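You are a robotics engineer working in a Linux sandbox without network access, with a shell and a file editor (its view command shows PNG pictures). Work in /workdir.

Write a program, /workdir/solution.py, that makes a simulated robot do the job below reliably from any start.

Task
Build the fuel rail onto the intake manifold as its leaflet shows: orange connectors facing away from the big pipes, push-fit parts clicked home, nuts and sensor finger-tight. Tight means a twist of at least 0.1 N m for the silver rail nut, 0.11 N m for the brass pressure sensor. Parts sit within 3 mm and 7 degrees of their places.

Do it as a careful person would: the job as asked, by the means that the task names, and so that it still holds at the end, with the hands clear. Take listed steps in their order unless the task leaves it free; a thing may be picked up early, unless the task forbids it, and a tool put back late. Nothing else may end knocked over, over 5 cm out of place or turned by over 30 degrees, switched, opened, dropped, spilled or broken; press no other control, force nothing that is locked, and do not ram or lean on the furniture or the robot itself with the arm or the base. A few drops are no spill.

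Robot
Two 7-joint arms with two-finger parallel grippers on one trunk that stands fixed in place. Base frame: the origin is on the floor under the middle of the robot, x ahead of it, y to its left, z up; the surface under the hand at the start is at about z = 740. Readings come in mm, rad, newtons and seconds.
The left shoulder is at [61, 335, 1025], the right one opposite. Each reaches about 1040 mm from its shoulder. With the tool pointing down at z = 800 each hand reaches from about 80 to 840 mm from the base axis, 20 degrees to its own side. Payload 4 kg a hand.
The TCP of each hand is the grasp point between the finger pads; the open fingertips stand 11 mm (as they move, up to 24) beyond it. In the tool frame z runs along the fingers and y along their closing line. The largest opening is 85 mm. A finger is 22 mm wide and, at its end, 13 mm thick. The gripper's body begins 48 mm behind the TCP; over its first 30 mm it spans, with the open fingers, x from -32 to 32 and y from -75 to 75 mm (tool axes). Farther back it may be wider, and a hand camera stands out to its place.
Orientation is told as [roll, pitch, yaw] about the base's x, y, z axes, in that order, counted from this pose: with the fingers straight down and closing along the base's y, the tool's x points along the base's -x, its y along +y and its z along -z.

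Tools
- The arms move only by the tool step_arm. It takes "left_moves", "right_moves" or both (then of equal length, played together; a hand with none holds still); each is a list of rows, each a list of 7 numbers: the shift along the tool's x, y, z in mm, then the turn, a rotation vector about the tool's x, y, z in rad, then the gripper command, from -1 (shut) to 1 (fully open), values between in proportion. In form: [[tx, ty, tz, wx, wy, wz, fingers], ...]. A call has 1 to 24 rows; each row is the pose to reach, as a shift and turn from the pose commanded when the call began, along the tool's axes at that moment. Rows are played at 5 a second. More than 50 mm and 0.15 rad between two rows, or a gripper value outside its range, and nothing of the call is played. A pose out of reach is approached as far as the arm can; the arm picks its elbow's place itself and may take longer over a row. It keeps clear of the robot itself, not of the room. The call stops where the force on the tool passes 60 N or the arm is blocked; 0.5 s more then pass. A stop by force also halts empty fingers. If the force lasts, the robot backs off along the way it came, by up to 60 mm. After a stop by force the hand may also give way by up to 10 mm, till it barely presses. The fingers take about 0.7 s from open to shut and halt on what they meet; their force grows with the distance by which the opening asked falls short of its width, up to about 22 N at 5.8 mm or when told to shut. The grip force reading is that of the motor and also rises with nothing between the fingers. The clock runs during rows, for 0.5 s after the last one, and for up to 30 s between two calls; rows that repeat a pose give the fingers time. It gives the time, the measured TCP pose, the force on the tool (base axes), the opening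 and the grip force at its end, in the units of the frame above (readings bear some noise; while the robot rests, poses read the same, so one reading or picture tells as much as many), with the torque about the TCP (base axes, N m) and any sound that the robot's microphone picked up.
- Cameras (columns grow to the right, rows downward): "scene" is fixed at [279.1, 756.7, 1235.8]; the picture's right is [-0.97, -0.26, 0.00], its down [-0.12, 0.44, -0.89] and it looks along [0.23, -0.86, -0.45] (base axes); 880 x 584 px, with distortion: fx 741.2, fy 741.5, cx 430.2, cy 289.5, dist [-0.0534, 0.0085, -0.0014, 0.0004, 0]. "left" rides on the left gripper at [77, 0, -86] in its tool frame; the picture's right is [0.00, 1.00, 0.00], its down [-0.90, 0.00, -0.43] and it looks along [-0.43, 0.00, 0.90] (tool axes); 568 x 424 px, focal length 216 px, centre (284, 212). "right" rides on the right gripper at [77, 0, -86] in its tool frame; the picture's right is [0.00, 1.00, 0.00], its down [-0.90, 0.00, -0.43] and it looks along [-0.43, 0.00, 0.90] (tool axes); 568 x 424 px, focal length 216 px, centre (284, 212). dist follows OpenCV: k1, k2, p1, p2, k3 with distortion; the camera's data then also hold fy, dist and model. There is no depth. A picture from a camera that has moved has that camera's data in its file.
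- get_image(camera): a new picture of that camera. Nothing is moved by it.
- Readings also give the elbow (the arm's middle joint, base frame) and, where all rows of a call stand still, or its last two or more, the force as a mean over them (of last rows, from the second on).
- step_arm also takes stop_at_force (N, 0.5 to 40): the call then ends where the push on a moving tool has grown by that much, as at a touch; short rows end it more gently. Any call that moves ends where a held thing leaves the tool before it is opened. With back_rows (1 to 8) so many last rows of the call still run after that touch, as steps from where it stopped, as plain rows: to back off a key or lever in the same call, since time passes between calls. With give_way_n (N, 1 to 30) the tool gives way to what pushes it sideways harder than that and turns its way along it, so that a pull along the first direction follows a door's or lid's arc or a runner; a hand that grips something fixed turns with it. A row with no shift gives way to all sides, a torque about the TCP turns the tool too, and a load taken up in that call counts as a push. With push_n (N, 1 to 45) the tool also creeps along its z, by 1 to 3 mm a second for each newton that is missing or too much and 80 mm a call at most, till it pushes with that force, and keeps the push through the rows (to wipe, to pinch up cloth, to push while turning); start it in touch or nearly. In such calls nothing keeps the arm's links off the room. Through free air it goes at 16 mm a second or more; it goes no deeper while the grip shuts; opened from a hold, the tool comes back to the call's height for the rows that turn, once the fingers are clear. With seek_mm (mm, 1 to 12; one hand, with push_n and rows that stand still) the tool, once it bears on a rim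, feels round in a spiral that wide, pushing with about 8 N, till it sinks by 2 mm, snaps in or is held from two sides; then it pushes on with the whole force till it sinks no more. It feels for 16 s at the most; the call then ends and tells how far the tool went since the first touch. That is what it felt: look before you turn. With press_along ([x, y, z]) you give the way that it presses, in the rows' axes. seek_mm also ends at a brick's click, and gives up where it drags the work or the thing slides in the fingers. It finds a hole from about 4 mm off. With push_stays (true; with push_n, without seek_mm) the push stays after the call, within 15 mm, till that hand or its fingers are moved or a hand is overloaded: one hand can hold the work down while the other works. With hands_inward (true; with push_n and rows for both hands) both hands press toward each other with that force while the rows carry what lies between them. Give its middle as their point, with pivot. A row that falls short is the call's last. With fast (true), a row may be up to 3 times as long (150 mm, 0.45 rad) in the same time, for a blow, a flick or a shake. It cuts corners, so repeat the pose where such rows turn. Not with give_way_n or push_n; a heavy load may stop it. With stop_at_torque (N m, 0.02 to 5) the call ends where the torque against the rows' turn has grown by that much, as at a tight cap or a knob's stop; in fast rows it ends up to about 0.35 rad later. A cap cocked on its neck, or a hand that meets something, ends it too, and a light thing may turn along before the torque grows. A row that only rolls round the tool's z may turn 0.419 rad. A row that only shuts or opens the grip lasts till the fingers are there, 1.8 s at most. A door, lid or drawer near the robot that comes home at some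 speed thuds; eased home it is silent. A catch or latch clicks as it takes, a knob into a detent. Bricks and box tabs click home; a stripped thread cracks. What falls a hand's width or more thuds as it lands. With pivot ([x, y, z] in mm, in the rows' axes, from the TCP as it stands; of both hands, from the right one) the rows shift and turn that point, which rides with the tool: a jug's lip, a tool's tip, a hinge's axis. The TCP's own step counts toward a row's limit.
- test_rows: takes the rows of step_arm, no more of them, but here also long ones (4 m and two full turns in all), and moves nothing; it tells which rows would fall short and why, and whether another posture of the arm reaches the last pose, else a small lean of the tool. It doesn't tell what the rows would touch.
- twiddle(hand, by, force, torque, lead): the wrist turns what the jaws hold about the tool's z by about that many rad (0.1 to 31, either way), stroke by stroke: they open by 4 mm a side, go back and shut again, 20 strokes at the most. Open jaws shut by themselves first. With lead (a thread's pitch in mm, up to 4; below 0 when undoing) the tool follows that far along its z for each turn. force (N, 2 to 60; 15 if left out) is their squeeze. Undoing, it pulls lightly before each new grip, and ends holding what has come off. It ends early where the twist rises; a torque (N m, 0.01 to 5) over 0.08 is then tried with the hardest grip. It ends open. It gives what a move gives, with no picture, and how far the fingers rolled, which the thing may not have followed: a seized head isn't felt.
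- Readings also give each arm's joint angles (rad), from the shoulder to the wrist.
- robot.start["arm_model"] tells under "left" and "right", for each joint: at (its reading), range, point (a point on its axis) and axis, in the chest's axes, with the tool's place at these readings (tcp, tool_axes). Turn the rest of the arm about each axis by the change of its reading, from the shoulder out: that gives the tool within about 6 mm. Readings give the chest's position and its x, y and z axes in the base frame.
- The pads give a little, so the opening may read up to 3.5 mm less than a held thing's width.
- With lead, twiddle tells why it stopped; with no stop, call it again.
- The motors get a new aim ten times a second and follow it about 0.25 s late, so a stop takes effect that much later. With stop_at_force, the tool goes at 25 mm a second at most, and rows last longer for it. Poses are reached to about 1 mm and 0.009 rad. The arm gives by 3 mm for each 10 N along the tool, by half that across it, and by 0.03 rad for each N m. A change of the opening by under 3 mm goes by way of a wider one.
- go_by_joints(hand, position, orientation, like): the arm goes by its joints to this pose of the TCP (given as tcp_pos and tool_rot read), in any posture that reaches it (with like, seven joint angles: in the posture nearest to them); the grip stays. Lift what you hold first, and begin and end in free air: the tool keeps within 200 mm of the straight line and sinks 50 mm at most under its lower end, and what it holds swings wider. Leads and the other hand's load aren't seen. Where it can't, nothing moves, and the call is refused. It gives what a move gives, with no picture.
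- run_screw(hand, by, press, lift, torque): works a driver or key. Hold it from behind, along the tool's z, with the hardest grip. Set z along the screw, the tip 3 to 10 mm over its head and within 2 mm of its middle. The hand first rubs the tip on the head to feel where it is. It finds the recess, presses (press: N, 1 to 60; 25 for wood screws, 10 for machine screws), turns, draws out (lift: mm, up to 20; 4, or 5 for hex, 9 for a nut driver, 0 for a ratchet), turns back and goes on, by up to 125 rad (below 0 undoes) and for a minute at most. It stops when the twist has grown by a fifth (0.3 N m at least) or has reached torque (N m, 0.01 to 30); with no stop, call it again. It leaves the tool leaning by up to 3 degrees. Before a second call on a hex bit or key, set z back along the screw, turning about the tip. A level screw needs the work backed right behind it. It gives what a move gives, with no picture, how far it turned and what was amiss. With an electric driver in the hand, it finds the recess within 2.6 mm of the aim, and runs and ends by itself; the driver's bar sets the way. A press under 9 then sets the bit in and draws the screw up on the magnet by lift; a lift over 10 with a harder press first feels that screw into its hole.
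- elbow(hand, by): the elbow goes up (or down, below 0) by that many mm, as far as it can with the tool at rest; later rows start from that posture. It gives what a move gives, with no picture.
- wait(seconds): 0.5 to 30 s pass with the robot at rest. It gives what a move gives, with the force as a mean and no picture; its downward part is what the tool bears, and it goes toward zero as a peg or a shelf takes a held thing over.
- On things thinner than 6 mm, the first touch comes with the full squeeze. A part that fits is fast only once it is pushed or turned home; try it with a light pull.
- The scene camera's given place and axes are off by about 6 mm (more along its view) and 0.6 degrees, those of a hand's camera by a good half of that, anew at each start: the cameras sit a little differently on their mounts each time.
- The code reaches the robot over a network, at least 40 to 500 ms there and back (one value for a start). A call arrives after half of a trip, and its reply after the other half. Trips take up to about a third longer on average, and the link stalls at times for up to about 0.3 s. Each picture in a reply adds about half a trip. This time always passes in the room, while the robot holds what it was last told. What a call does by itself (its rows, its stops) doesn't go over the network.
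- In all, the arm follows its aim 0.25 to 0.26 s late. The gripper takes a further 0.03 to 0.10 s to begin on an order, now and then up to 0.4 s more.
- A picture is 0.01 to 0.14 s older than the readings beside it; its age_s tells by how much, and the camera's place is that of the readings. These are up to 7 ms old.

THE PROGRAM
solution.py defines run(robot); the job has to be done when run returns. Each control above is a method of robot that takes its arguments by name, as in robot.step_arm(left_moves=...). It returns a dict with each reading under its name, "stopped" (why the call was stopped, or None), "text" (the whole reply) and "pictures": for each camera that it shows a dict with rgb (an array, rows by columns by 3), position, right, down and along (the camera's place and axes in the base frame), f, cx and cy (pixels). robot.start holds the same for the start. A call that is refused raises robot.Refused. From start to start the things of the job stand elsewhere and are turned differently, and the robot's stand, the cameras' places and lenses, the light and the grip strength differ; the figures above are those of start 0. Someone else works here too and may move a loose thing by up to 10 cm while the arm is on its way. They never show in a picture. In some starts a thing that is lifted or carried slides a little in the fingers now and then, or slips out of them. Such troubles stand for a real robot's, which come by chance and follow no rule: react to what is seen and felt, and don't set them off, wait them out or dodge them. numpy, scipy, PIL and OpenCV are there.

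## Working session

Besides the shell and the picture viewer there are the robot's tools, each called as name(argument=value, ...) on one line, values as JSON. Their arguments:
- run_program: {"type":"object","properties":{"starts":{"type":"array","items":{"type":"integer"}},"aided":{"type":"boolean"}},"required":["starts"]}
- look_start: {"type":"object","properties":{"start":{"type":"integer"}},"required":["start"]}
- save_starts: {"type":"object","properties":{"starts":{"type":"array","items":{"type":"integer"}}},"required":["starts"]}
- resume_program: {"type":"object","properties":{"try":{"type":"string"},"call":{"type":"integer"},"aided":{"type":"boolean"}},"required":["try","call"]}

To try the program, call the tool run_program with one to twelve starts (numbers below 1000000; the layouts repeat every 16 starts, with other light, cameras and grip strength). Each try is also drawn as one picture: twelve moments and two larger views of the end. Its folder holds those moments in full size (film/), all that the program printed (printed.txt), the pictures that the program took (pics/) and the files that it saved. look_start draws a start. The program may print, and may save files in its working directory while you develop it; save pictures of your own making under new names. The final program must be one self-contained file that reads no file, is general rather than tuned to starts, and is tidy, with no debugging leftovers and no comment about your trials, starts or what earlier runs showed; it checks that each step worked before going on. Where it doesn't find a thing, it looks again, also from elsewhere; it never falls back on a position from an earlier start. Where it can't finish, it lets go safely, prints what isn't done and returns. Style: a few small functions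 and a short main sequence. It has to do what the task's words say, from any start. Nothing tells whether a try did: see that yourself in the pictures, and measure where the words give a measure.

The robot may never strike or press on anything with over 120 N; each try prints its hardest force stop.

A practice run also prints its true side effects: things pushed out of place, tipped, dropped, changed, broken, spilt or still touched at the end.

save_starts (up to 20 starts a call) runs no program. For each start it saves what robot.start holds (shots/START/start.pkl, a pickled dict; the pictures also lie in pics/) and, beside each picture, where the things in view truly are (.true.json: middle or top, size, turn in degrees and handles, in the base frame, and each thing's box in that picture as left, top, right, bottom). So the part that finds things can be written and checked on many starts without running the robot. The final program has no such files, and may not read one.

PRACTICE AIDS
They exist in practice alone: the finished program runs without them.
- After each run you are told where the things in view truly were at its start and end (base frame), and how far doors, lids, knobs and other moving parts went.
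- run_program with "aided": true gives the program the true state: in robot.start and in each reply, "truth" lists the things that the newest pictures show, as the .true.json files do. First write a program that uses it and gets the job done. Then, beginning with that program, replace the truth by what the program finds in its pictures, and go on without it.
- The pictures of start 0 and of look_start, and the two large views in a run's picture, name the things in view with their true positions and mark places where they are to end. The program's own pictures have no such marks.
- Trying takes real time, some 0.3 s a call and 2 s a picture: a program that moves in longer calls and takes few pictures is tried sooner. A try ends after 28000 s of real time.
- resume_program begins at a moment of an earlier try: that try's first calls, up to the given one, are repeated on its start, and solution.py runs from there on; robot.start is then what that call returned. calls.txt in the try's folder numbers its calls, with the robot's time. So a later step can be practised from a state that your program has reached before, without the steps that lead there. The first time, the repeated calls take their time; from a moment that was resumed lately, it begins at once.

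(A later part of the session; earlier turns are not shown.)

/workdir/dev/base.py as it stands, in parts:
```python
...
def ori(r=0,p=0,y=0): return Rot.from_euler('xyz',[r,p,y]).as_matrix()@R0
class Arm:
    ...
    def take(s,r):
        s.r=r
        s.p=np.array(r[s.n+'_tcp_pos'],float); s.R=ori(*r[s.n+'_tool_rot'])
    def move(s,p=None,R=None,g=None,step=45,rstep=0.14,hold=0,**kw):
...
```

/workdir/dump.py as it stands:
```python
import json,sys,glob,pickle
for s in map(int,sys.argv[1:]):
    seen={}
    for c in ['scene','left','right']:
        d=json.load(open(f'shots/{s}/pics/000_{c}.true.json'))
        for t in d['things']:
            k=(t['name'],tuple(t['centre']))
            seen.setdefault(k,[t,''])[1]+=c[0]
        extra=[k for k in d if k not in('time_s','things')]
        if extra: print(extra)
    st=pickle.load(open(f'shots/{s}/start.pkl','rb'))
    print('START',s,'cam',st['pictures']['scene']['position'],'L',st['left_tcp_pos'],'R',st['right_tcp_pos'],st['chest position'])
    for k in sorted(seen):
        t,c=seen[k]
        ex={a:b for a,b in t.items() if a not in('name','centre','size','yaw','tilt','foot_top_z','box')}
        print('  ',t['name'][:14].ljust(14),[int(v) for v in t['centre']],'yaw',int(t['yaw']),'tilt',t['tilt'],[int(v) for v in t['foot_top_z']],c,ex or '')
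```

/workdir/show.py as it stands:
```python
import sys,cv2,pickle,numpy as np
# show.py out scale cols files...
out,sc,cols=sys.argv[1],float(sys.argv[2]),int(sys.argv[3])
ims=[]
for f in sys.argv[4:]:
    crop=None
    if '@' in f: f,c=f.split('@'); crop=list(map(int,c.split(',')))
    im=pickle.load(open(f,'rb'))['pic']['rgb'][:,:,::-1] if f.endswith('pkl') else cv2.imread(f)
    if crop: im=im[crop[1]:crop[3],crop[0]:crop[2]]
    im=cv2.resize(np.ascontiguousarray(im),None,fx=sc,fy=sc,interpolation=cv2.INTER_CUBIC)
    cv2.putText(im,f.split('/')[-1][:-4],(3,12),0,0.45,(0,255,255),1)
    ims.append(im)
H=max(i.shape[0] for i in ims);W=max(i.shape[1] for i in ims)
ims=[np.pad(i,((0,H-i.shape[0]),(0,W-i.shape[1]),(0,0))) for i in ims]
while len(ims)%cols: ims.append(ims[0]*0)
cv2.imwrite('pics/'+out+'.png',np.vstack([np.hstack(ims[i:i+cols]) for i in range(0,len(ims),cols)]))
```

```bash
cd /workdir; cat > dev/cal0.py <<'E'
import pickle,numpy as np,cv2
from scipy.spatial.transform import Rotation as Rot
from scipy.optimize import least_squares
from scipy.ndimage import map_coordinates
def load(f): return pickle.load(open(f,'rb'))['pic']
def cam(p,c):
    R=np.array([p['right'],p['down'],p['along']]).T
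    return np.array(p['position'])+R@c[:3], R@Rot.from_rotvec(c[3:6]).as_matrix()
def proj(p,c,X):
    o,R=cam(p,c); q=(X-o)@R
    f=p['f']*(1+(c[6] if len(c)>6 else 0))
    return q[...,:2]/q[...,2:]*f+[p['cx']-.5,p['cy']-.5]
def back(p,c,uv,z):
    o,R=cam(p,c); uv=np.asarray(uv,float)
    d=np.concatenate([(uv-[p['cx']-.5,p['cy']-.5])/p['f'],np.ones(uv.shape[:-1]+(1,))],-1)@R.T
    return o+d*((z-o[2])/d[...,2:])
if __name__=='__main__':
    P=[load(f'runs/004_start0/b{k:02d}.pkl') for k in list(range(11))+[20,21,23,24]]
    obs=[]
    for i,p in enumerate(P):
        g=p['rgb'].astype(float).mean(2)
        bg=cv2.morphologyEx(g,cv2.MORPH_CLOSE,cv2.getStructuringElement(2,(31,31)))
        m=((g<0.72*bg)).astype(np.uint8)
        n,lab,st,cen=cv2.connectedComponentsWithStats(m)
        o=[]
        for j in range(1,n):
            if not 30<st[j,4]<500: continue
            ring=cv2.dilate((lab==j).astype(np.uint8),np.ones((9,9),np.uint8))>cv2.dilate((lab==j).astype(np.uint8),np.ones((5,5),np.uint8))
            if np.percentile(g[ring],3)<180: continue
            X=back(p,np.zeros(6),cen[j],766)
            if abs(X[0]-440)<15 and -80<X[1]<200: o.append(np.round(X[:2]).tolist()); obs.append((i,X[1],cen[j]))
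        print(i,sorted(o,key=lambda a:a[1]))
    ys=np.array([-62,0,50,100,150,200.])
    pickle.dump(obs,open('/tmp/obs.pkl','wb'))
E
python3 dev/cal0.py
```

```text
0 [[429.0, -31.0], [429.0, 23.0], [429.0, 74.0], [429.0, 126.0], [429.0, 177.0]]
1 [[429.0, -27.0], [429.0, 27.0], [429.0, 78.0], [429.0, 129.0], [429.0, 181.0]]
2 [[430.0, -28.0], [430.0, 25.0], [430.0, 76.0], [430.0, 127.0], [430.0, 178.0], [430.0, 196.0]]
3 [[430.0, -29.0], [430.0, 25.0], [430.0, 77.0], [430.0, 128.0], [430.0, 180.0]]
4 [[433.0, -32.0], [433.0, 22.0], [433.0, 73.0], [434.0, 124.0], [433.0, 176.0]]
5 [[437.0, -32.0], [437.0, 23.0], [437.0, 74.0], [437.0, 125.0], [437.0, 176.0]]
6 [[437.0, -29.0], [437.0, 25.0], [437.0, 76.0], [437.0, 127.0], [437.0, 178.0]]
7 [[430.0, -30.0], [430.0, 24.0], [430.0, 75.0], [430.0, 127.0], [430.0, 178.0]]
8 [[429.0, -24.0], [429.0, 30.0], [429.0, 81.0]]
9 [[430.0, -22.0], [430.0, 32.0], [430.0, 83.0], [430.0, 134.0]]
10 [[430.0, -22.0], [430.0, 32.0], [430.0, 83.0]]
11 [[434.0, -30.0], [434.0, 25.0], [434.0, 180.0]]
12 [[434.0, 29.0], [434.0, 81.0], [436.0, 130.0]]
13 [[431.0, -27.0], [431.0, 27.0], [431.0, 78.0]]
14 [[434.0, 20.0], [434.0, 70.0], [434.0, 173.0]]
```

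```bash
cd /workdir; cat > dev/cal1.py <<'E'
import sys; sys.path.insert(0,'dev')
from cal0 import *
P=[load(f'runs/004_start0/b{k:02d}.pkl') for k in list(range(11))+[20,21,23,24]]
obs=pickle.load(open('/tmp/obs.pkl','rb'))
ys=np.array([-90,-28,25,76,127,178.])
obs=[(i,int(np.argmin(abs(ys-y))),uv) for i,y,uv in obs if abs(ys-y).min()<9]
def res(x):
    c=x[:7]; 
    return np.concatenate([proj(P[i],c,np.array([x[7]+x[8]*ys[j],x[9+j],x[15]]))-uv for i,j,uv in obs])
x=np.r_[np.zeros(7),433,0,ys,766]
s=least_squares(res,x,loss='soft_l1',f_scale=.3); x=s.x
print(np.round(x,4).tolist()); r=res(x).reshape(-1,2); print(r.std(0))
for i in range(len(P)):
    print(i,np.round(np.mean([a for a,o in zip(r,obs) if o[0]==i],0),2),np.round(np.std([a for a,o in zip(r,obs) if o[0]==i],0),2))
# edge refinement
def edges(x,rad):
    out=[]
    t=np.linspace(0,2*np.pi,32,endpoint=False); 
    for i,j,uv in obs:
        C=np.array([x[7]+x[8]*ys[j],x[9+j],x[15]]); n=np.c_[np.cos(t),np.sin(t),0*t]
        g=P[i]['rgb'].astype(float).mean(2)
        a=proj(P[i],x[:7],C+rad*n); T=proj(P[i],x[:7],C+rad*n+.1*np.c_[-n[:,1],n[:,0],0*t])-a
        N=np.c_[T[:,1],-T[:,0]]; N/=np.linalg.norm(N,axis=1)[:,None]
        N*=np.sign(((a-a.mean(0))*N).sum(1))[:,None]
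        ss=np.arange(-3,3.01,.25); q=a[:,None]+ss[:,None]*N[:,None]
        v=map_coordinates(g,[q[...,1],q[...,0]],order=1)
        d=np.clip(v[:,4:]-v[:,:-4],0,None); d=np.clip(d-.5*d.max(1,keepdims=True),0,None)
        e=(d*ss[2:-2]).sum(1)/(d.sum(1)+1e-9)
        out.append((i,j,n,a+e[:,None]*N,N))
    return out
x=np.r_[x,5.2]
for it in range(3):
    E=edges(x,x[16])
    def res2(x): return np.concatenate([((proj(P[i],x[:7],np.array([x[7]+x[8]*ys[j],x[9+j],x[15]])+x[16]*n)-q)*N).sum(1) for i,j,n,q,N in E])
    x=least_squares(res2,x,loss='soft_l1',f_scale=.3).x
    print(np.round(x,4).tolist(),res2(x).std())
r=res2(x).reshape(len(E),-1)
for i in range(len(P)):
    A=np.vstack([e[4] for e in E if e[0]==i]); b=np.concatenate([a for a,e in zip(r,E) if e[0]==i])
    print(i,np.round(np.linalg.lstsq(A,b,rcond=None)[0],2),end='; ')
np.save('/tmp/c004.npy',x[:7])
E
python3 dev/cal1.py
```

```text
[3.6462, 1.7977, 4.8772, -0.0063, -0.0029, -0.0019, 0.0022, 434.6547, -0.0006, -82.596, -25.2525, 27.8274, 77.7898, 127.7735, 177.8869, 766.7981]
[0.73512202 0.26914863]
0 [-0.14  0.  ] [0.05 0.04]
1 [0.04 0.11] [0.06 0.07]
2 [-0.15 -0.03] [0.05 0.08]
3 [0.26 0.05] [0.07 0.07]
4 [0.3  0.03] [0.05 0.08]
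5 [0.07 0.05] [0.03 0.08]
6 [-0.05 -0.09] [0.09 0.11]
7 [-0.17  0.06] [0.1  0.05]
8 [0.04 0.04] [0.05 0.08]
9 [ 0.05 -0.15] [0.07 0.08]
10 [-0.02 -0.04] [0.06 0.1 ]
11 [-0.2  -0.01] [0.11 0.01]
12 [ 1.68 -0.68] [2.44 0.8 ]
13 [-0.04  0.01] [0.11 0.15]
14 [-0.67 -0.12] [1.21 0.44]
[3.6501, 1.9576, 4.8626, -0.0058, -0.0029, -0.002, 0.0009, 434.6654, -0.0008, -13823.9923, -25.256, 27.8164, 77.8076, 127.8072, 177.9119, 767.0543, 5.469] 0.2241613652792355
[3.6464, 2.0332, 4.9162, -0.0055, -0.0029, -0.002, 0.0005, 434.6661, -0.0008, 27738.2542, -25.2576, 27.8063, 77.8068, 127.8164, 177.9096, 767.0893, 5.4752] 0.2213212120364823
[3.6466, 2.0519, 4.964, -0.0054, -0.0029, -0.002, 0.0002, 434.6658, -0.0009, 55491.5177, -25.2582, 27.8028, 77.8072, 127.819, 177.9107, 767.0949, 5.4763] 0.21414417745312433
0 [-0.12 -0.  ]; 1 [-0.04  0.14]; 2 [-0.17  0.07]; 3 [0.25 0.02]; 4 [ 0.27 -0.02]; 5 [0.1  0.03]; 6 [-0.1  -0.05]; 7 [-0.14  0.03]; 8 [-0.    0.04]; 9 [ 0.06 -0.19]; 10 [-0.03  0.  ]; 11 [-0.17 -0.09]; 12 [ 0.02 -0.06]; 13 [ 0.31 -0.1 ]; 14 [0.01 0.09]; 
```

```bash
cd /workdir
cat > dev/ortho.py <<'E'
import sys; sys.path.insert(0,'dev')
from cal0 import *
c=np.load('/tmp/c004.npy')[:6]
def ortho(p,z,x0,x1,y0,y1,s,grid=10):
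    X,Y=np.meshgrid(np.arange(x0,x1,1/s),np.arange(y0,y1,1/s),indexing='ij')
    uv=proj(p,c,np.stack([X,Y,X*0+z],-1)).astype(np.float32)
    return cv2.remap(p['rgb'][:,:,::-1].copy(),uv[...,0],uv[...,1],cv2.INTER_CUBIC)
def ticks(im,x0,y0,s):
    for x in range(int(x0//10+1)*10,int(x0+im.shape[0]/s),10):
        cv2.putText(im,str(x),(0,int((x-x0)*s)+4),0,.35,(0,255,255),1)
        for y in range(int(y0//10+1)*10,int(y0+im.shape[1]/s),10): cv2.circle(im,(int((y-y0)*s),int((x-x0)*s)),1,(0,0,255),-1)
    for y in range(int(y0//10+1)*10,int(y0+im.shape[1]/s),10): cv2.putText(im,str(y),(int((y-y0)*s)-10,10),0,.35,(0,255,255),1)
    return im
if __name__=='__main__':
    L=lambda k:load(f'runs/004_start0/b{k:02d}.pkl')
    a=ticks(ortho(L(12),766,495,605,-10,200,4),495,-10,4)
    b=ticks(ortho(L(12),786,495,605,-10,200,4),495,-10,4)
    d=ticks(ortho(L(15),795,600,710,-10,200,4),600,-10,4)
    e=ticks(ortho(L(16),795,600,710,-120,90,4),600,-120,4)
    cv2.imwrite('pics/v.png',np.vstack([np.hstack([a,b]),np.hstack([d,e])]))
E
python3 dev/ortho.py
```

```text
(no output)
```

View /workdir/pics/v.png

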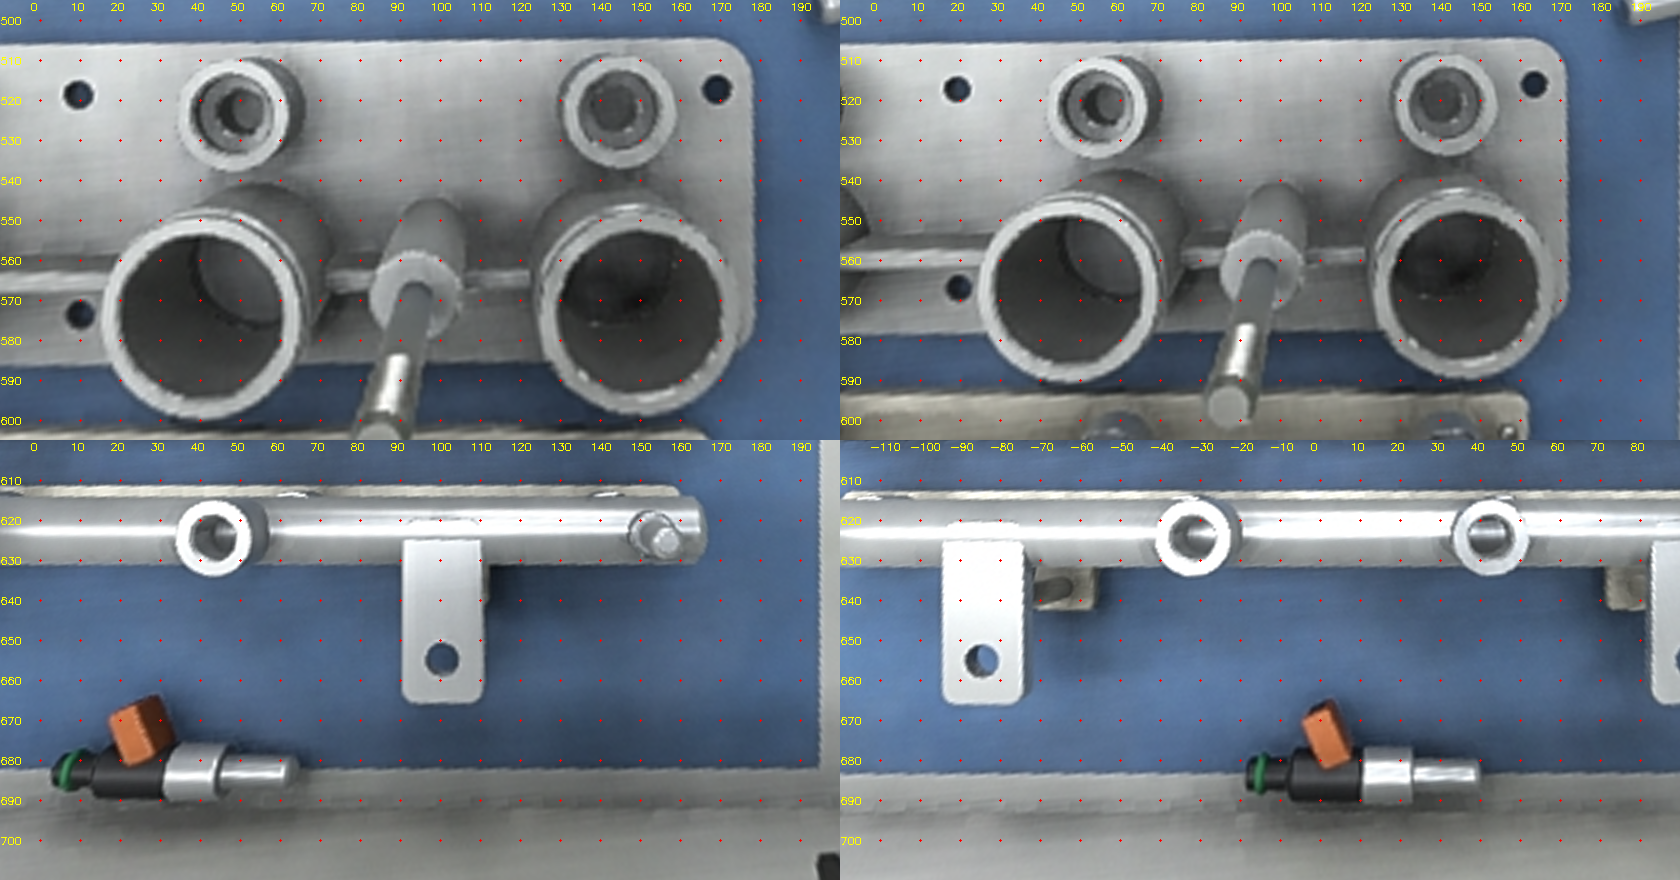

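```bash
cd /workdir; cat > dev/geo.py <<'E'
import numpy as np, cv2, pickle
from collections import namedtuple
from scipy.spatial.transform import Rotation
from scipy.ndimage import map_coordinates
from scipy.optimize import least_squares

def frame(at=(0,0,0),turn=(0,0,0)):
    T=np.eye(4); T[:3,:3]=Rotation.from_rotvec(turn).as_matrix(); T[:3,3]=at; return T
def apply(T,P): return P@T[:3,:3].T+T[:3,3]
inv=np.linalg.inv
Piece=namedtuple('Piece','pose half round bore colour')
def rod(colour,radius,z0,z1,x=0,y=0,bore=0):
    return Piece(frame((x,y,(z0+z1)/2)),np.array([radius,radius,(z1-z0)/2]),True,bore,colour)
def box(colour,at,size,turn=(0,0,0)):
    return Piece(frame(at,turn),np.array(size)/2,False,0,colour)
def placed(model,T): return [p._replace(pose=T@p.pose) for p in model]
def line(a,b):
    a,b=np.array(a,float),np.array(b,float); L=np.linalg.norm(b-a)
    n=int(np.clip(L/2.3,3,30)); s=(np.arange(n)+.5)/n
    return np.c_[a+np.outer(s,b-a),np.tile((b-a)/L,(n,1))]
def ring(r,z):
    n=int(np.clip(r*2.7,16,40)); t=np.arange(n)*2*np.pi/n; c,s=np.cos(t),np.sin(t)
    return np.c_[r*c,r*s,z+0*t,-s,c,0*t]
def outline(piece,eye):
    r,_,h=piece.half
    if piece.round:
        e=apply(inv(piece.pose),eye); out=[ring(q,z) for q in (r,piece.bore) if q for z in(-h,h)]
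        a=np.arccos(min(1,r/np.hypot(*e[:2])))
        for t in np.arctan2(e[1],e[0])+np.array([-a,a]):
            out.append(line([r*np.cos(t),r*np.sin(t),-h],[r*np.cos(t),r*np.sin(t),h]))
    else:
        out=[line(np.roll([-1,a,b],k)*piece.half,np.roll([1,a,b],k)*piece.half) for k in range(3) for a in(-1,1) for b in(-1,1)]
    out=np.vstack(out)
    return np.c_[apply(piece.pose,out[:,:3]),out[:,3:]@piece.pose[:3,:3].T]
def hidden(P,eye,pieces,slack=.15):
    hit=np.zeros(len(P),bool)
    for p in pieces:
        T=inv(p.pose); a=apply(T,P); d=apply(T,eye)-a+1e-9; h=p.half-slack
        t0,t1=(-h-a)/d,(h-a)/d
        lo,hi=np.minimum(t0,t1).max(1),np.maximum(t0,t1).min(1)
        if p.round:
            A=(d[:,:2]**2).sum(1); B=(a[:,:2]*d[:,:2]).sum(1)/A
            D=B*B-((a[:,:2]**2).sum(1)-h[0]**2)/A; s=np.sqrt(np.maximum(D,0))
            lo,hi=np.maximum(lo,-B-s),np.minimum(hi,-B+s)
        hit|=np.maximum(lo,0)<np.minimum(hi,1)
    return hit
class View:
    def __init__(s,pic,c):
        T=np.eye(4); T[:3,:3]=np.array([pic['right'],pic['down'],pic['along']]).T; T[:3,3]=pic['position']
        s.nominal=T; s.pose=T@frame(c[:3],c[3:6]); s.eye=s.pose[:3,3]; s.f=pic['f']; s.c=np.array([pic['cx'],pic['cy']])-.5
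        s.rgb=pic['rgb']; s.img=np.sqrt(s.rgb.astype(np.float32))*16
    def project(s,P):
        q=(P-s.eye)@s.pose[:3,:3]; return q[...,:2]/np.maximum(q[...,2:],1)*s.f+s.c
    def free(s,uv):
        u,v=uv[...,0],uv[...,1]
        return (u>4)&(u<563)&(v>4)&(v<238+np.clip(np.abs(np.abs(u-284)-100)-35,0,60))
    def sample(s,uv): return cv2.remap(s.img,uv[...,0].astype(np.float32),uv[...,1].astype(np.float32),cv2.INTER_LINEAR)
def match(v,E,reach):
    a=v.project(E[:,:3]); t=v.project(E[:,:3]+.1*E[:,3:])-a
    n=t[:,::-1]*[1,-1]/(np.linalg.norm(t,axis=1)[:,None]+1e-9)
    s=np.arange(-reach-1,reach+1.01,.5)
    prof=v.sample(a[:,None]+s[:,None]*n[:,None])
    g=np.linalg.norm(prof[:,2:]-prof[:,:-2],axis=2); s=s[1:-1]
    peak=(g[:,1:-1]>=g[:,2:])&(g[:,1:-1]>=g[:,:-2])
    k=(np.sqrt(g[:,1:-1])*peak*np.exp(-.7*(s[1:-1]/reach)**2)).argmax(1)+1; i=np.arange(len(k))
    l,m,r=g[i,k-1],g[i,k],g[i,k+1]
    off=s[k]+.25*np.clip((r-l)/(2*m-l-r+1e-6),-1,1)
    return a+off[:,None]*n,n,np.clip((m-4)/25,0,1)*peak[i,k-1]
def measure(build,par,free,views,reaches=(4,3,2,1.5,1.5),others=(),pr=True):
    par=dict(par)
    for reach in reaches:
        model=build(par); obs=[]
        for v in views:
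            E=np.vstack([outline(p,v.eye) for p in model if p.colour!='none'])
            ok=~hidden(E[:,:3],v.eye,model+list(others))&v.free(v.project(E[:,:3]))
            if ok.sum()>3: obs.append((v,ok,*match(v,E[ok],reach)))
        def res(x):
            model=build({**par,**dict(zip(free,x))}); out=[]
            for v,ok,q,n,w in obs:
                E=np.vstack([outline(p,v.eye) for p in model if p.colour!='none'])
                if len(E)!=len(ok): return None
                out.append(((v.project(E[ok,:3])-q)*n).sum(1))
            return np.concatenate(out)
        x=np.array([par[k] for k in free],float); r=res(x); W=np.concatenate([o[4] for o in obs]); J=[]
        for e in np.eye(len(x))*1e-4:
            a=res(x+e); J.append((a-r)/1e-4 if a is not None else (r-res(x-e))/1e-4)
        J=np.array(J).T; d=0*x
        for _ in range(10):
            w=W/(1+((r+J@d)/(.25*reach))**2); d=-np.linalg.solve((J.T*w)@J+.3*np.eye(len(x)),(J.T*w)@r)
        par.update(zip(free,x+d))
    if pr: print({k:round(float(par[k]),2) for k in free},'mad %.2f'%np.median(abs(r+J@d)))
    return par
def draw(v,model,others=(),scale=3,pad=12):
    E=np.vstack([outline(p,v.eye) for p in model]); uv=v.project(E[:,:3])
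    uv=uv[~hidden(E[:,:3],v.eye,model+list(others))&(uv>0).all(1)&(uv<[568,424]).all(1)]
    lo=np.maximum(uv.min(0)-pad,0).astype(int); hi=(uv.max(0)+pad).astype(int)
    im=cv2.resize(v.rgb[lo[1]:hi[1],lo[0]:hi[0],::-1].copy(),None,fx=scale,fy=scale,interpolation=cv2.INTER_CUBIC)
    for a in (uv-lo+.5)*scale-.5: cv2.circle(im,(int(a[0]*16),int(a[1]*16)),10,(255,0,255),-1,16,4)
    return im
def sheet(ims,name='v',width=1600):
    rows=[[]]
    for i in ims:
        i=i[:,:width]
        if sum(j.shape[1] for j in rows[-1])+i.shape[1]>width: rows.append([])
        rows[-1].append(i)
    out=[]
    for r in rows:
        H=max(i.shape[0] for i in r); a=np.hstack([np.pad(i,((0,H-i.shape[0]),(0,0),(0,0))) for i in r]); out.append(np.pad(a,((0,2),(0,width-a.shape[1]),(0,0))))
    cv2.imwrite(f'/workdir/pics/{name}.png',np.vstack(out))
E
cat > dev/m1.py <<'E'
import sys; sys.path.insert(0,'dev')
from geo import *
c=np.load('/tmp/c004.npy')[:6]
V={k:View(pickle.load(open(f'runs/004_start0/b{k:02d}.pkl','rb'))['pic'],c) for k in range(29)}
def manifold(p):
    m=[box('s',(0,p['py'],p['ph']/2),(p['pl'],p['pw'],p['ph']))]
    for x in(-p['b2'],-p['b1'],p['b1'],p['b2']):
        m+=[rod('s',p['br'],p['ph'],p['bh'],x,bore=p['bi']),rod('s',p['qr'],p['ph'],p['qh'],x,p['qy'],bore=p['qi'])]
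    for x in(-p['sx'],p['sx']): m+=[rod('s',p['tr'],p['ph'],p['th'],x,p['sy']),rod('s',p['sr'],p['th'],p['sh'],x,p['sy'])]
    return placed(m,frame((p['X'],p['Y'],740),(0,0,np.radians(p['yaw']))))
p=dict(X=522,Y=1,yaw=-90,py=28,ph=6,pl=368,pw=88,b1=48,b2=144,br=14,bh=24,bi=9.5,qr=22,qh=50,qy=40,qi=18,sx=96,sy=34,tr=10,th=60,sr=4,sh=126)
vs=[V[k] for k in list(range(17))+[23,28]]
p=measure(manifold,p,list(p),vs,reaches=(6,5,4,3,3,2,2,1.5,1.5))
M=manifold(p)
def rail(p):
    m=[Piece(frame(turn=(0,np.pi/2,0)),np.array([p['r'],p['r'],p['l']]),True,0,'s')]
    for x in(-144,-48,48,144): m+=[rod('s',p['cr'],p['cz'],-5,x)]
    for s in(-1,1):
        m+=[rod('s',p['pr'],5,p['pz'],s*p['px'],bore=p['pi']),rod('s',p['nr'],5,p['nz'],s*p['nx']),box('s',(s*p['tx'],(p['t0']+p['t1'])/2,p['tz']-1.5),(p['tw'],p['t1']-p['t0'],3)),rod('s',p['hr'],p['tz']-.1,p['tz']+.01,s*p['tx'],p['hy'])]
    return placed(m,frame((p['X'],p['Y'],p['Z']),(0,0,np.radians(p['yaw']))))
q=dict(X=625,Y=3,Z=776,yaw=-90,r=10,l=168,cr=10,cz=-24,pr=10,pz=20,px=38,pi=6,nr=4,nz=28,nx=156,tx=96,t0=0,t1=46,tz=10,tw=22,hr=4.5,hy=34)
q=measure(rail,q,list(q),vs,reaches=(6,5,4,3,3,2,2,1.5,1.5),others=M)
sheet([draw(V[12],M+rail(q),scale=3.5),draw(V[15],M+rail(q),scale=3),draw(V[23],M+rail(q),scale=2.5)])
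E
time python3 dev/m1.py
```

```text
{'X': 523.79, 'Y': 0.44, 'yaw': -89.5, 'py': 25.86, 'ph': 7.27, 'pl': 367.38, 'pw': 87.45, 'b1': 48.02, 'b2': 144.02, 'br': 13.82, 'bh': 27.58, 'bi': 9.74, 'qr': 21.8, 'qh': 51.71, 'qy': 42.0, 'qi': 17.9, 'sx': 96.06, 'sy': 34.03, 'tr': 9.45, 'th': 64.58, 'sr': 3.79, 'sh': 124.24} mad 0.30
{'X': 624.68, 'Y': 2.87, 'Z': 773.53, 'yaw': -89.98, 'r': 9.74, 'l': 166.18, 'cr': 10.72, 'cz': -20.96, 'pr': 7.44, 'pz': 20.35, 'px': 37.6, 'pi': 7.53, 'nr': 3.82, 'nz': 30.01, 'nx': 152.1, 'tx': 96.03, 't0': -3.14, 't1': 45.52, 'tz': 9.57, 'tw': 21.78, 'hr': 4.48, 'hy': 33.95} mad 0.34
real	1m17.821s
user	1m19.401s
sys	0m0.532s
```

View /workdir/pics/v.png

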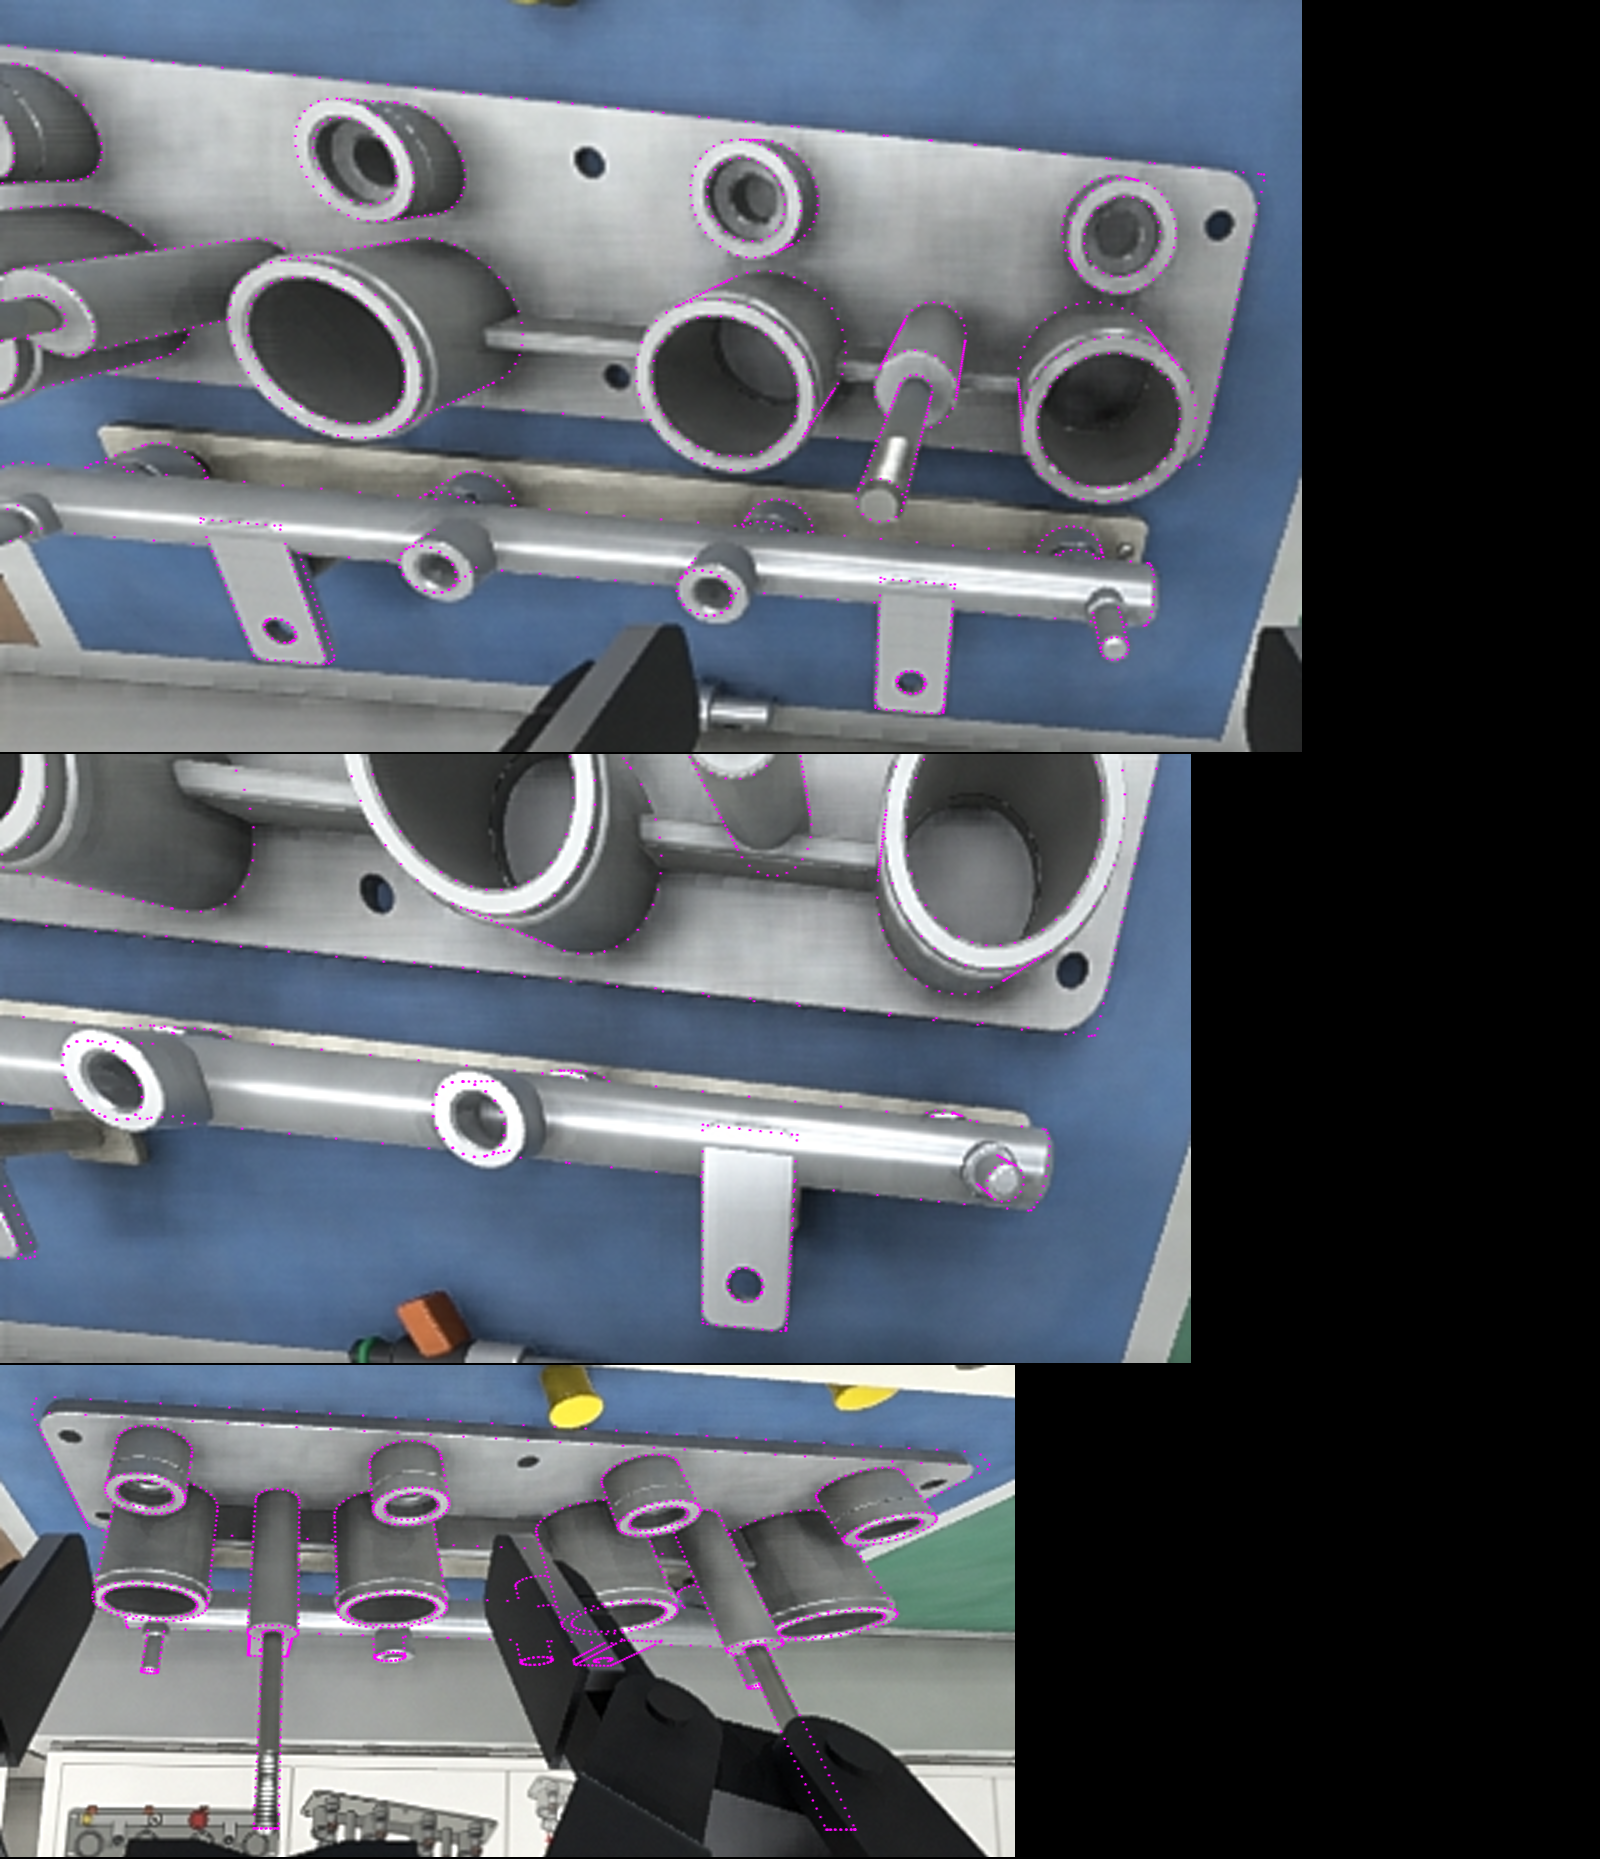

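```bash
cd /workdir
python3 show.py v 0.7 4 $(for s in 1 2 3 4 5 6 7 8 9 10 11 12 13 14 15; do echo shots/$s/pics/000_left.png@0,0,568,290; done) $(for s in 2 5 8 12 14; do echo shots/$s/pics/000_right.png@0,0,568,290; done)
python3 - <<'E'
import pickle,numpy as np
for k in range(0,29,2):
    a=pickle.load(open(f'runs/004_start0/b{k:02d}.pkl','rb'))['pic']['rgb'].reshape(-1,3).astype(int)
    m=(a[:,2]>a[:,0]*1.4)&(a[:,2]>60)
    print(k,np.median(a[m],0),a.mean().round(),end='; ')
E
```

```text
0 [ 99. 126. 162.] 115.0; 2 [ 91. 118. 153.] 111.0; 4 [ 91. 117. 150.] 113.0; 6 [ 98. 126. 164.] 110.0; 8 [ 88. 114. 147.] 105.0; 10 [ 87. 112. 146.] 104.0; 12 [ 88. 112. 146.] 107.0; 14 [ 84. 108. 142.] 111.0; 16 [ 85. 108. 140.] 126.0; 18 [nan nan nan] 154.0; 20 [ 88. 115. 149.] 103.0; 22 [ 91. 118. 153.] 98.0; 24 [ 88. 114. 148.] 102.0; 26 [ 82. 105. 138.] 100.0; 28 [ 67.  87. 114.] 105.0; 
numpy/_core/fromnumeric.py:3860: RuntimeWarning: Mean of empty slice.
  return _methods._mean(a, axis=axis, dtype=dtype,
numpy/_core/_methods.py:136: RuntimeWarning: invalid value encountered in divide
  ret = um.true_divide(
```

View /workdir/pics/v.png

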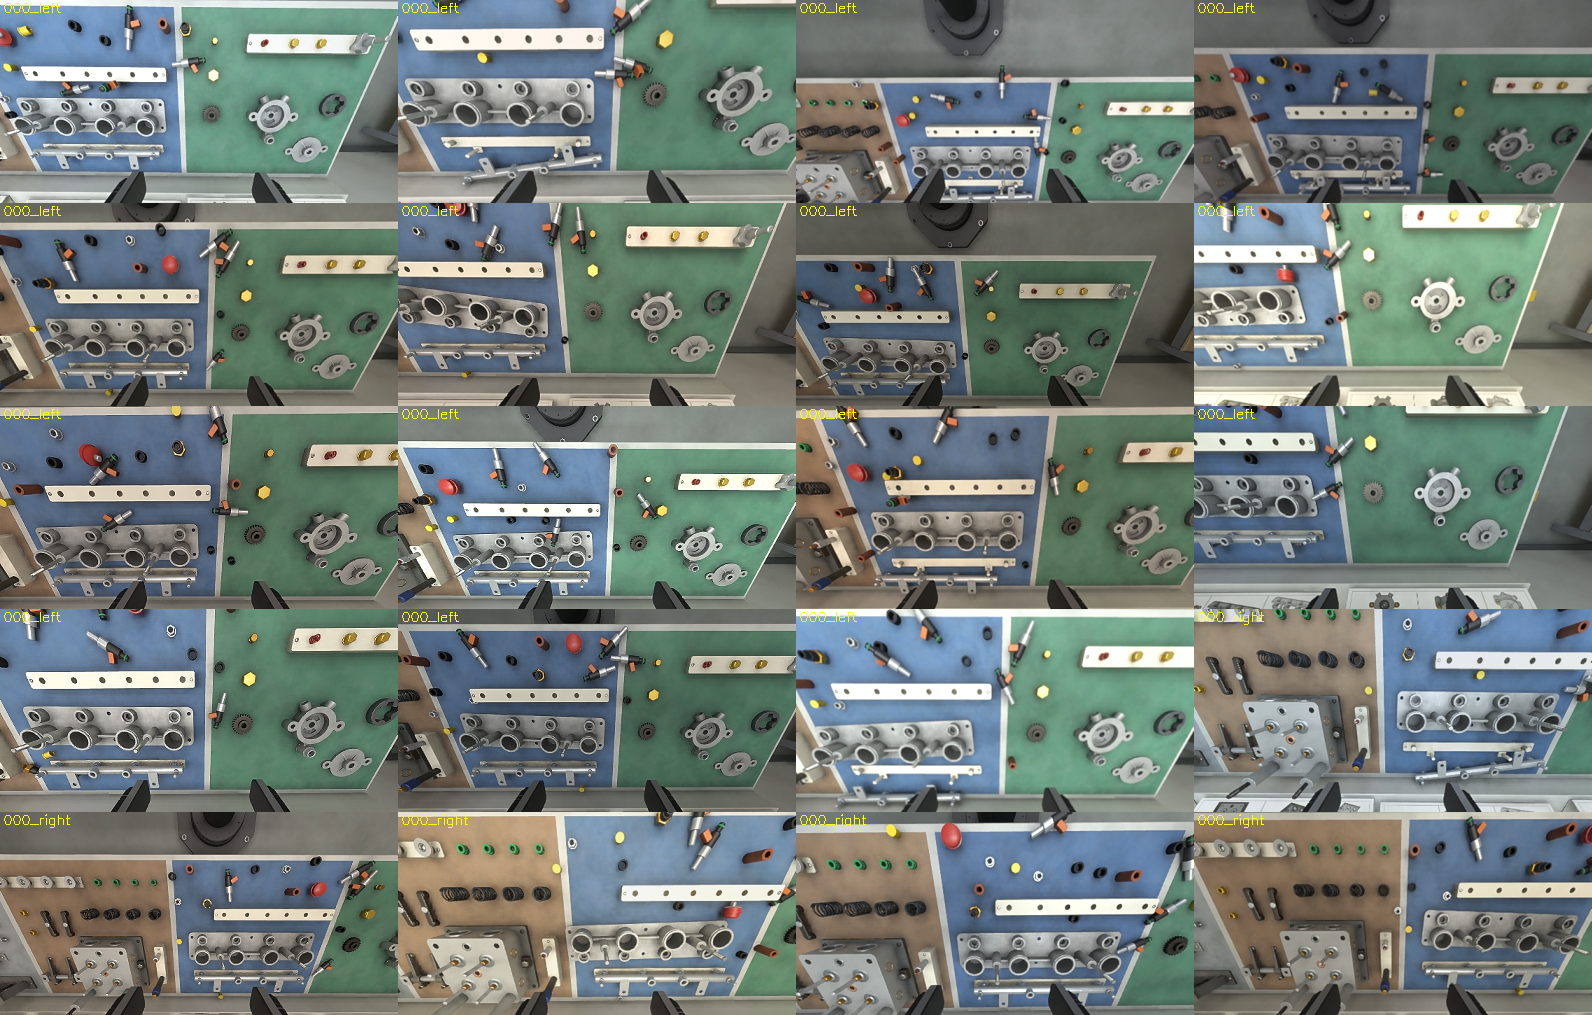

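```bash
cd /workdir; cat > dev/x2.py <<'E'
def rows_to(a,p,R,n):
    d=a.R.T@(np.array(p)-a.p); w=Rot.from_matrix(a.R.T@R).as_rotvec()
    return [[float(v) for v in [*(d*k/n),*(w*k/n),1]] for k in range(1,n+1)]
def run(robot):
    T=time.time()
    L=Arm(robot,'left'); Rr=Arm(robot,'right')
    Rr.move([400,-450,1000])
    L.move([480,100,950])
    t=time.time(); r=robot.test_rows(left_moves=[[0,0,0,0,0,1.5,1],[0,0,0,0,0,2.5,1],[0,0,0,0,0,-2,1],[-500,0,0,0,0,0,1]]); print(r,time.time()-t)
    r=robot.test_rows(left_moves=[[0,0,0,0,0,-3,1],[0,0,50,0,0,-4,1]]); print(r)
    r=robot.step_arm(left_moves=[[0,0,0,0,0,.4*k,1] for k in range(1,8)]); print({k:v for k,v in r.items() if 'left' in k or k in('stopped','text')}); L.take(r)
    log=[]
    for k in range(4):
        r=robot.step_arm(left_moves=[[0,0,0,0,0,-.4*k,1] for k in range(1,5)]); L.take(r); print(r['left_tool_rot'],r['left_joint angles'],r['left_elbow'],r['t'],L.p)
    r=robot.step_arm(left_moves=[[0,0,0,0,0,.4*k,1] for k in range(1,6)]); L.take(r)
    for tgt in([520,100,900],[400,-50,860],[600,200,920],[600,200,900]):
        for i in range(5):
            n=1+int(np.linalg.norm(L.p-tgt)/40)+int(Rot.from_matrix(L.R.T@ori(0,0,3.14)).magnitude()/.14)
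            r=robot.step_arm(left_moves=rows_to(L,tgt,ori(0,0,3.14),n)); L.take(r)
            print(i,np.round(L.p-tgt,1),np.round(1000*Rot.from_matrix(L.R@ori(0,0,3.14).T).as_rotvec()),end=' | ')
        print(r['left_joint angles'],r['left_elbow'])
    print('real',T,time.time()-T)
E
cat dev/base.py dev/x2.py > solution.py
```

```text
(no output)
```

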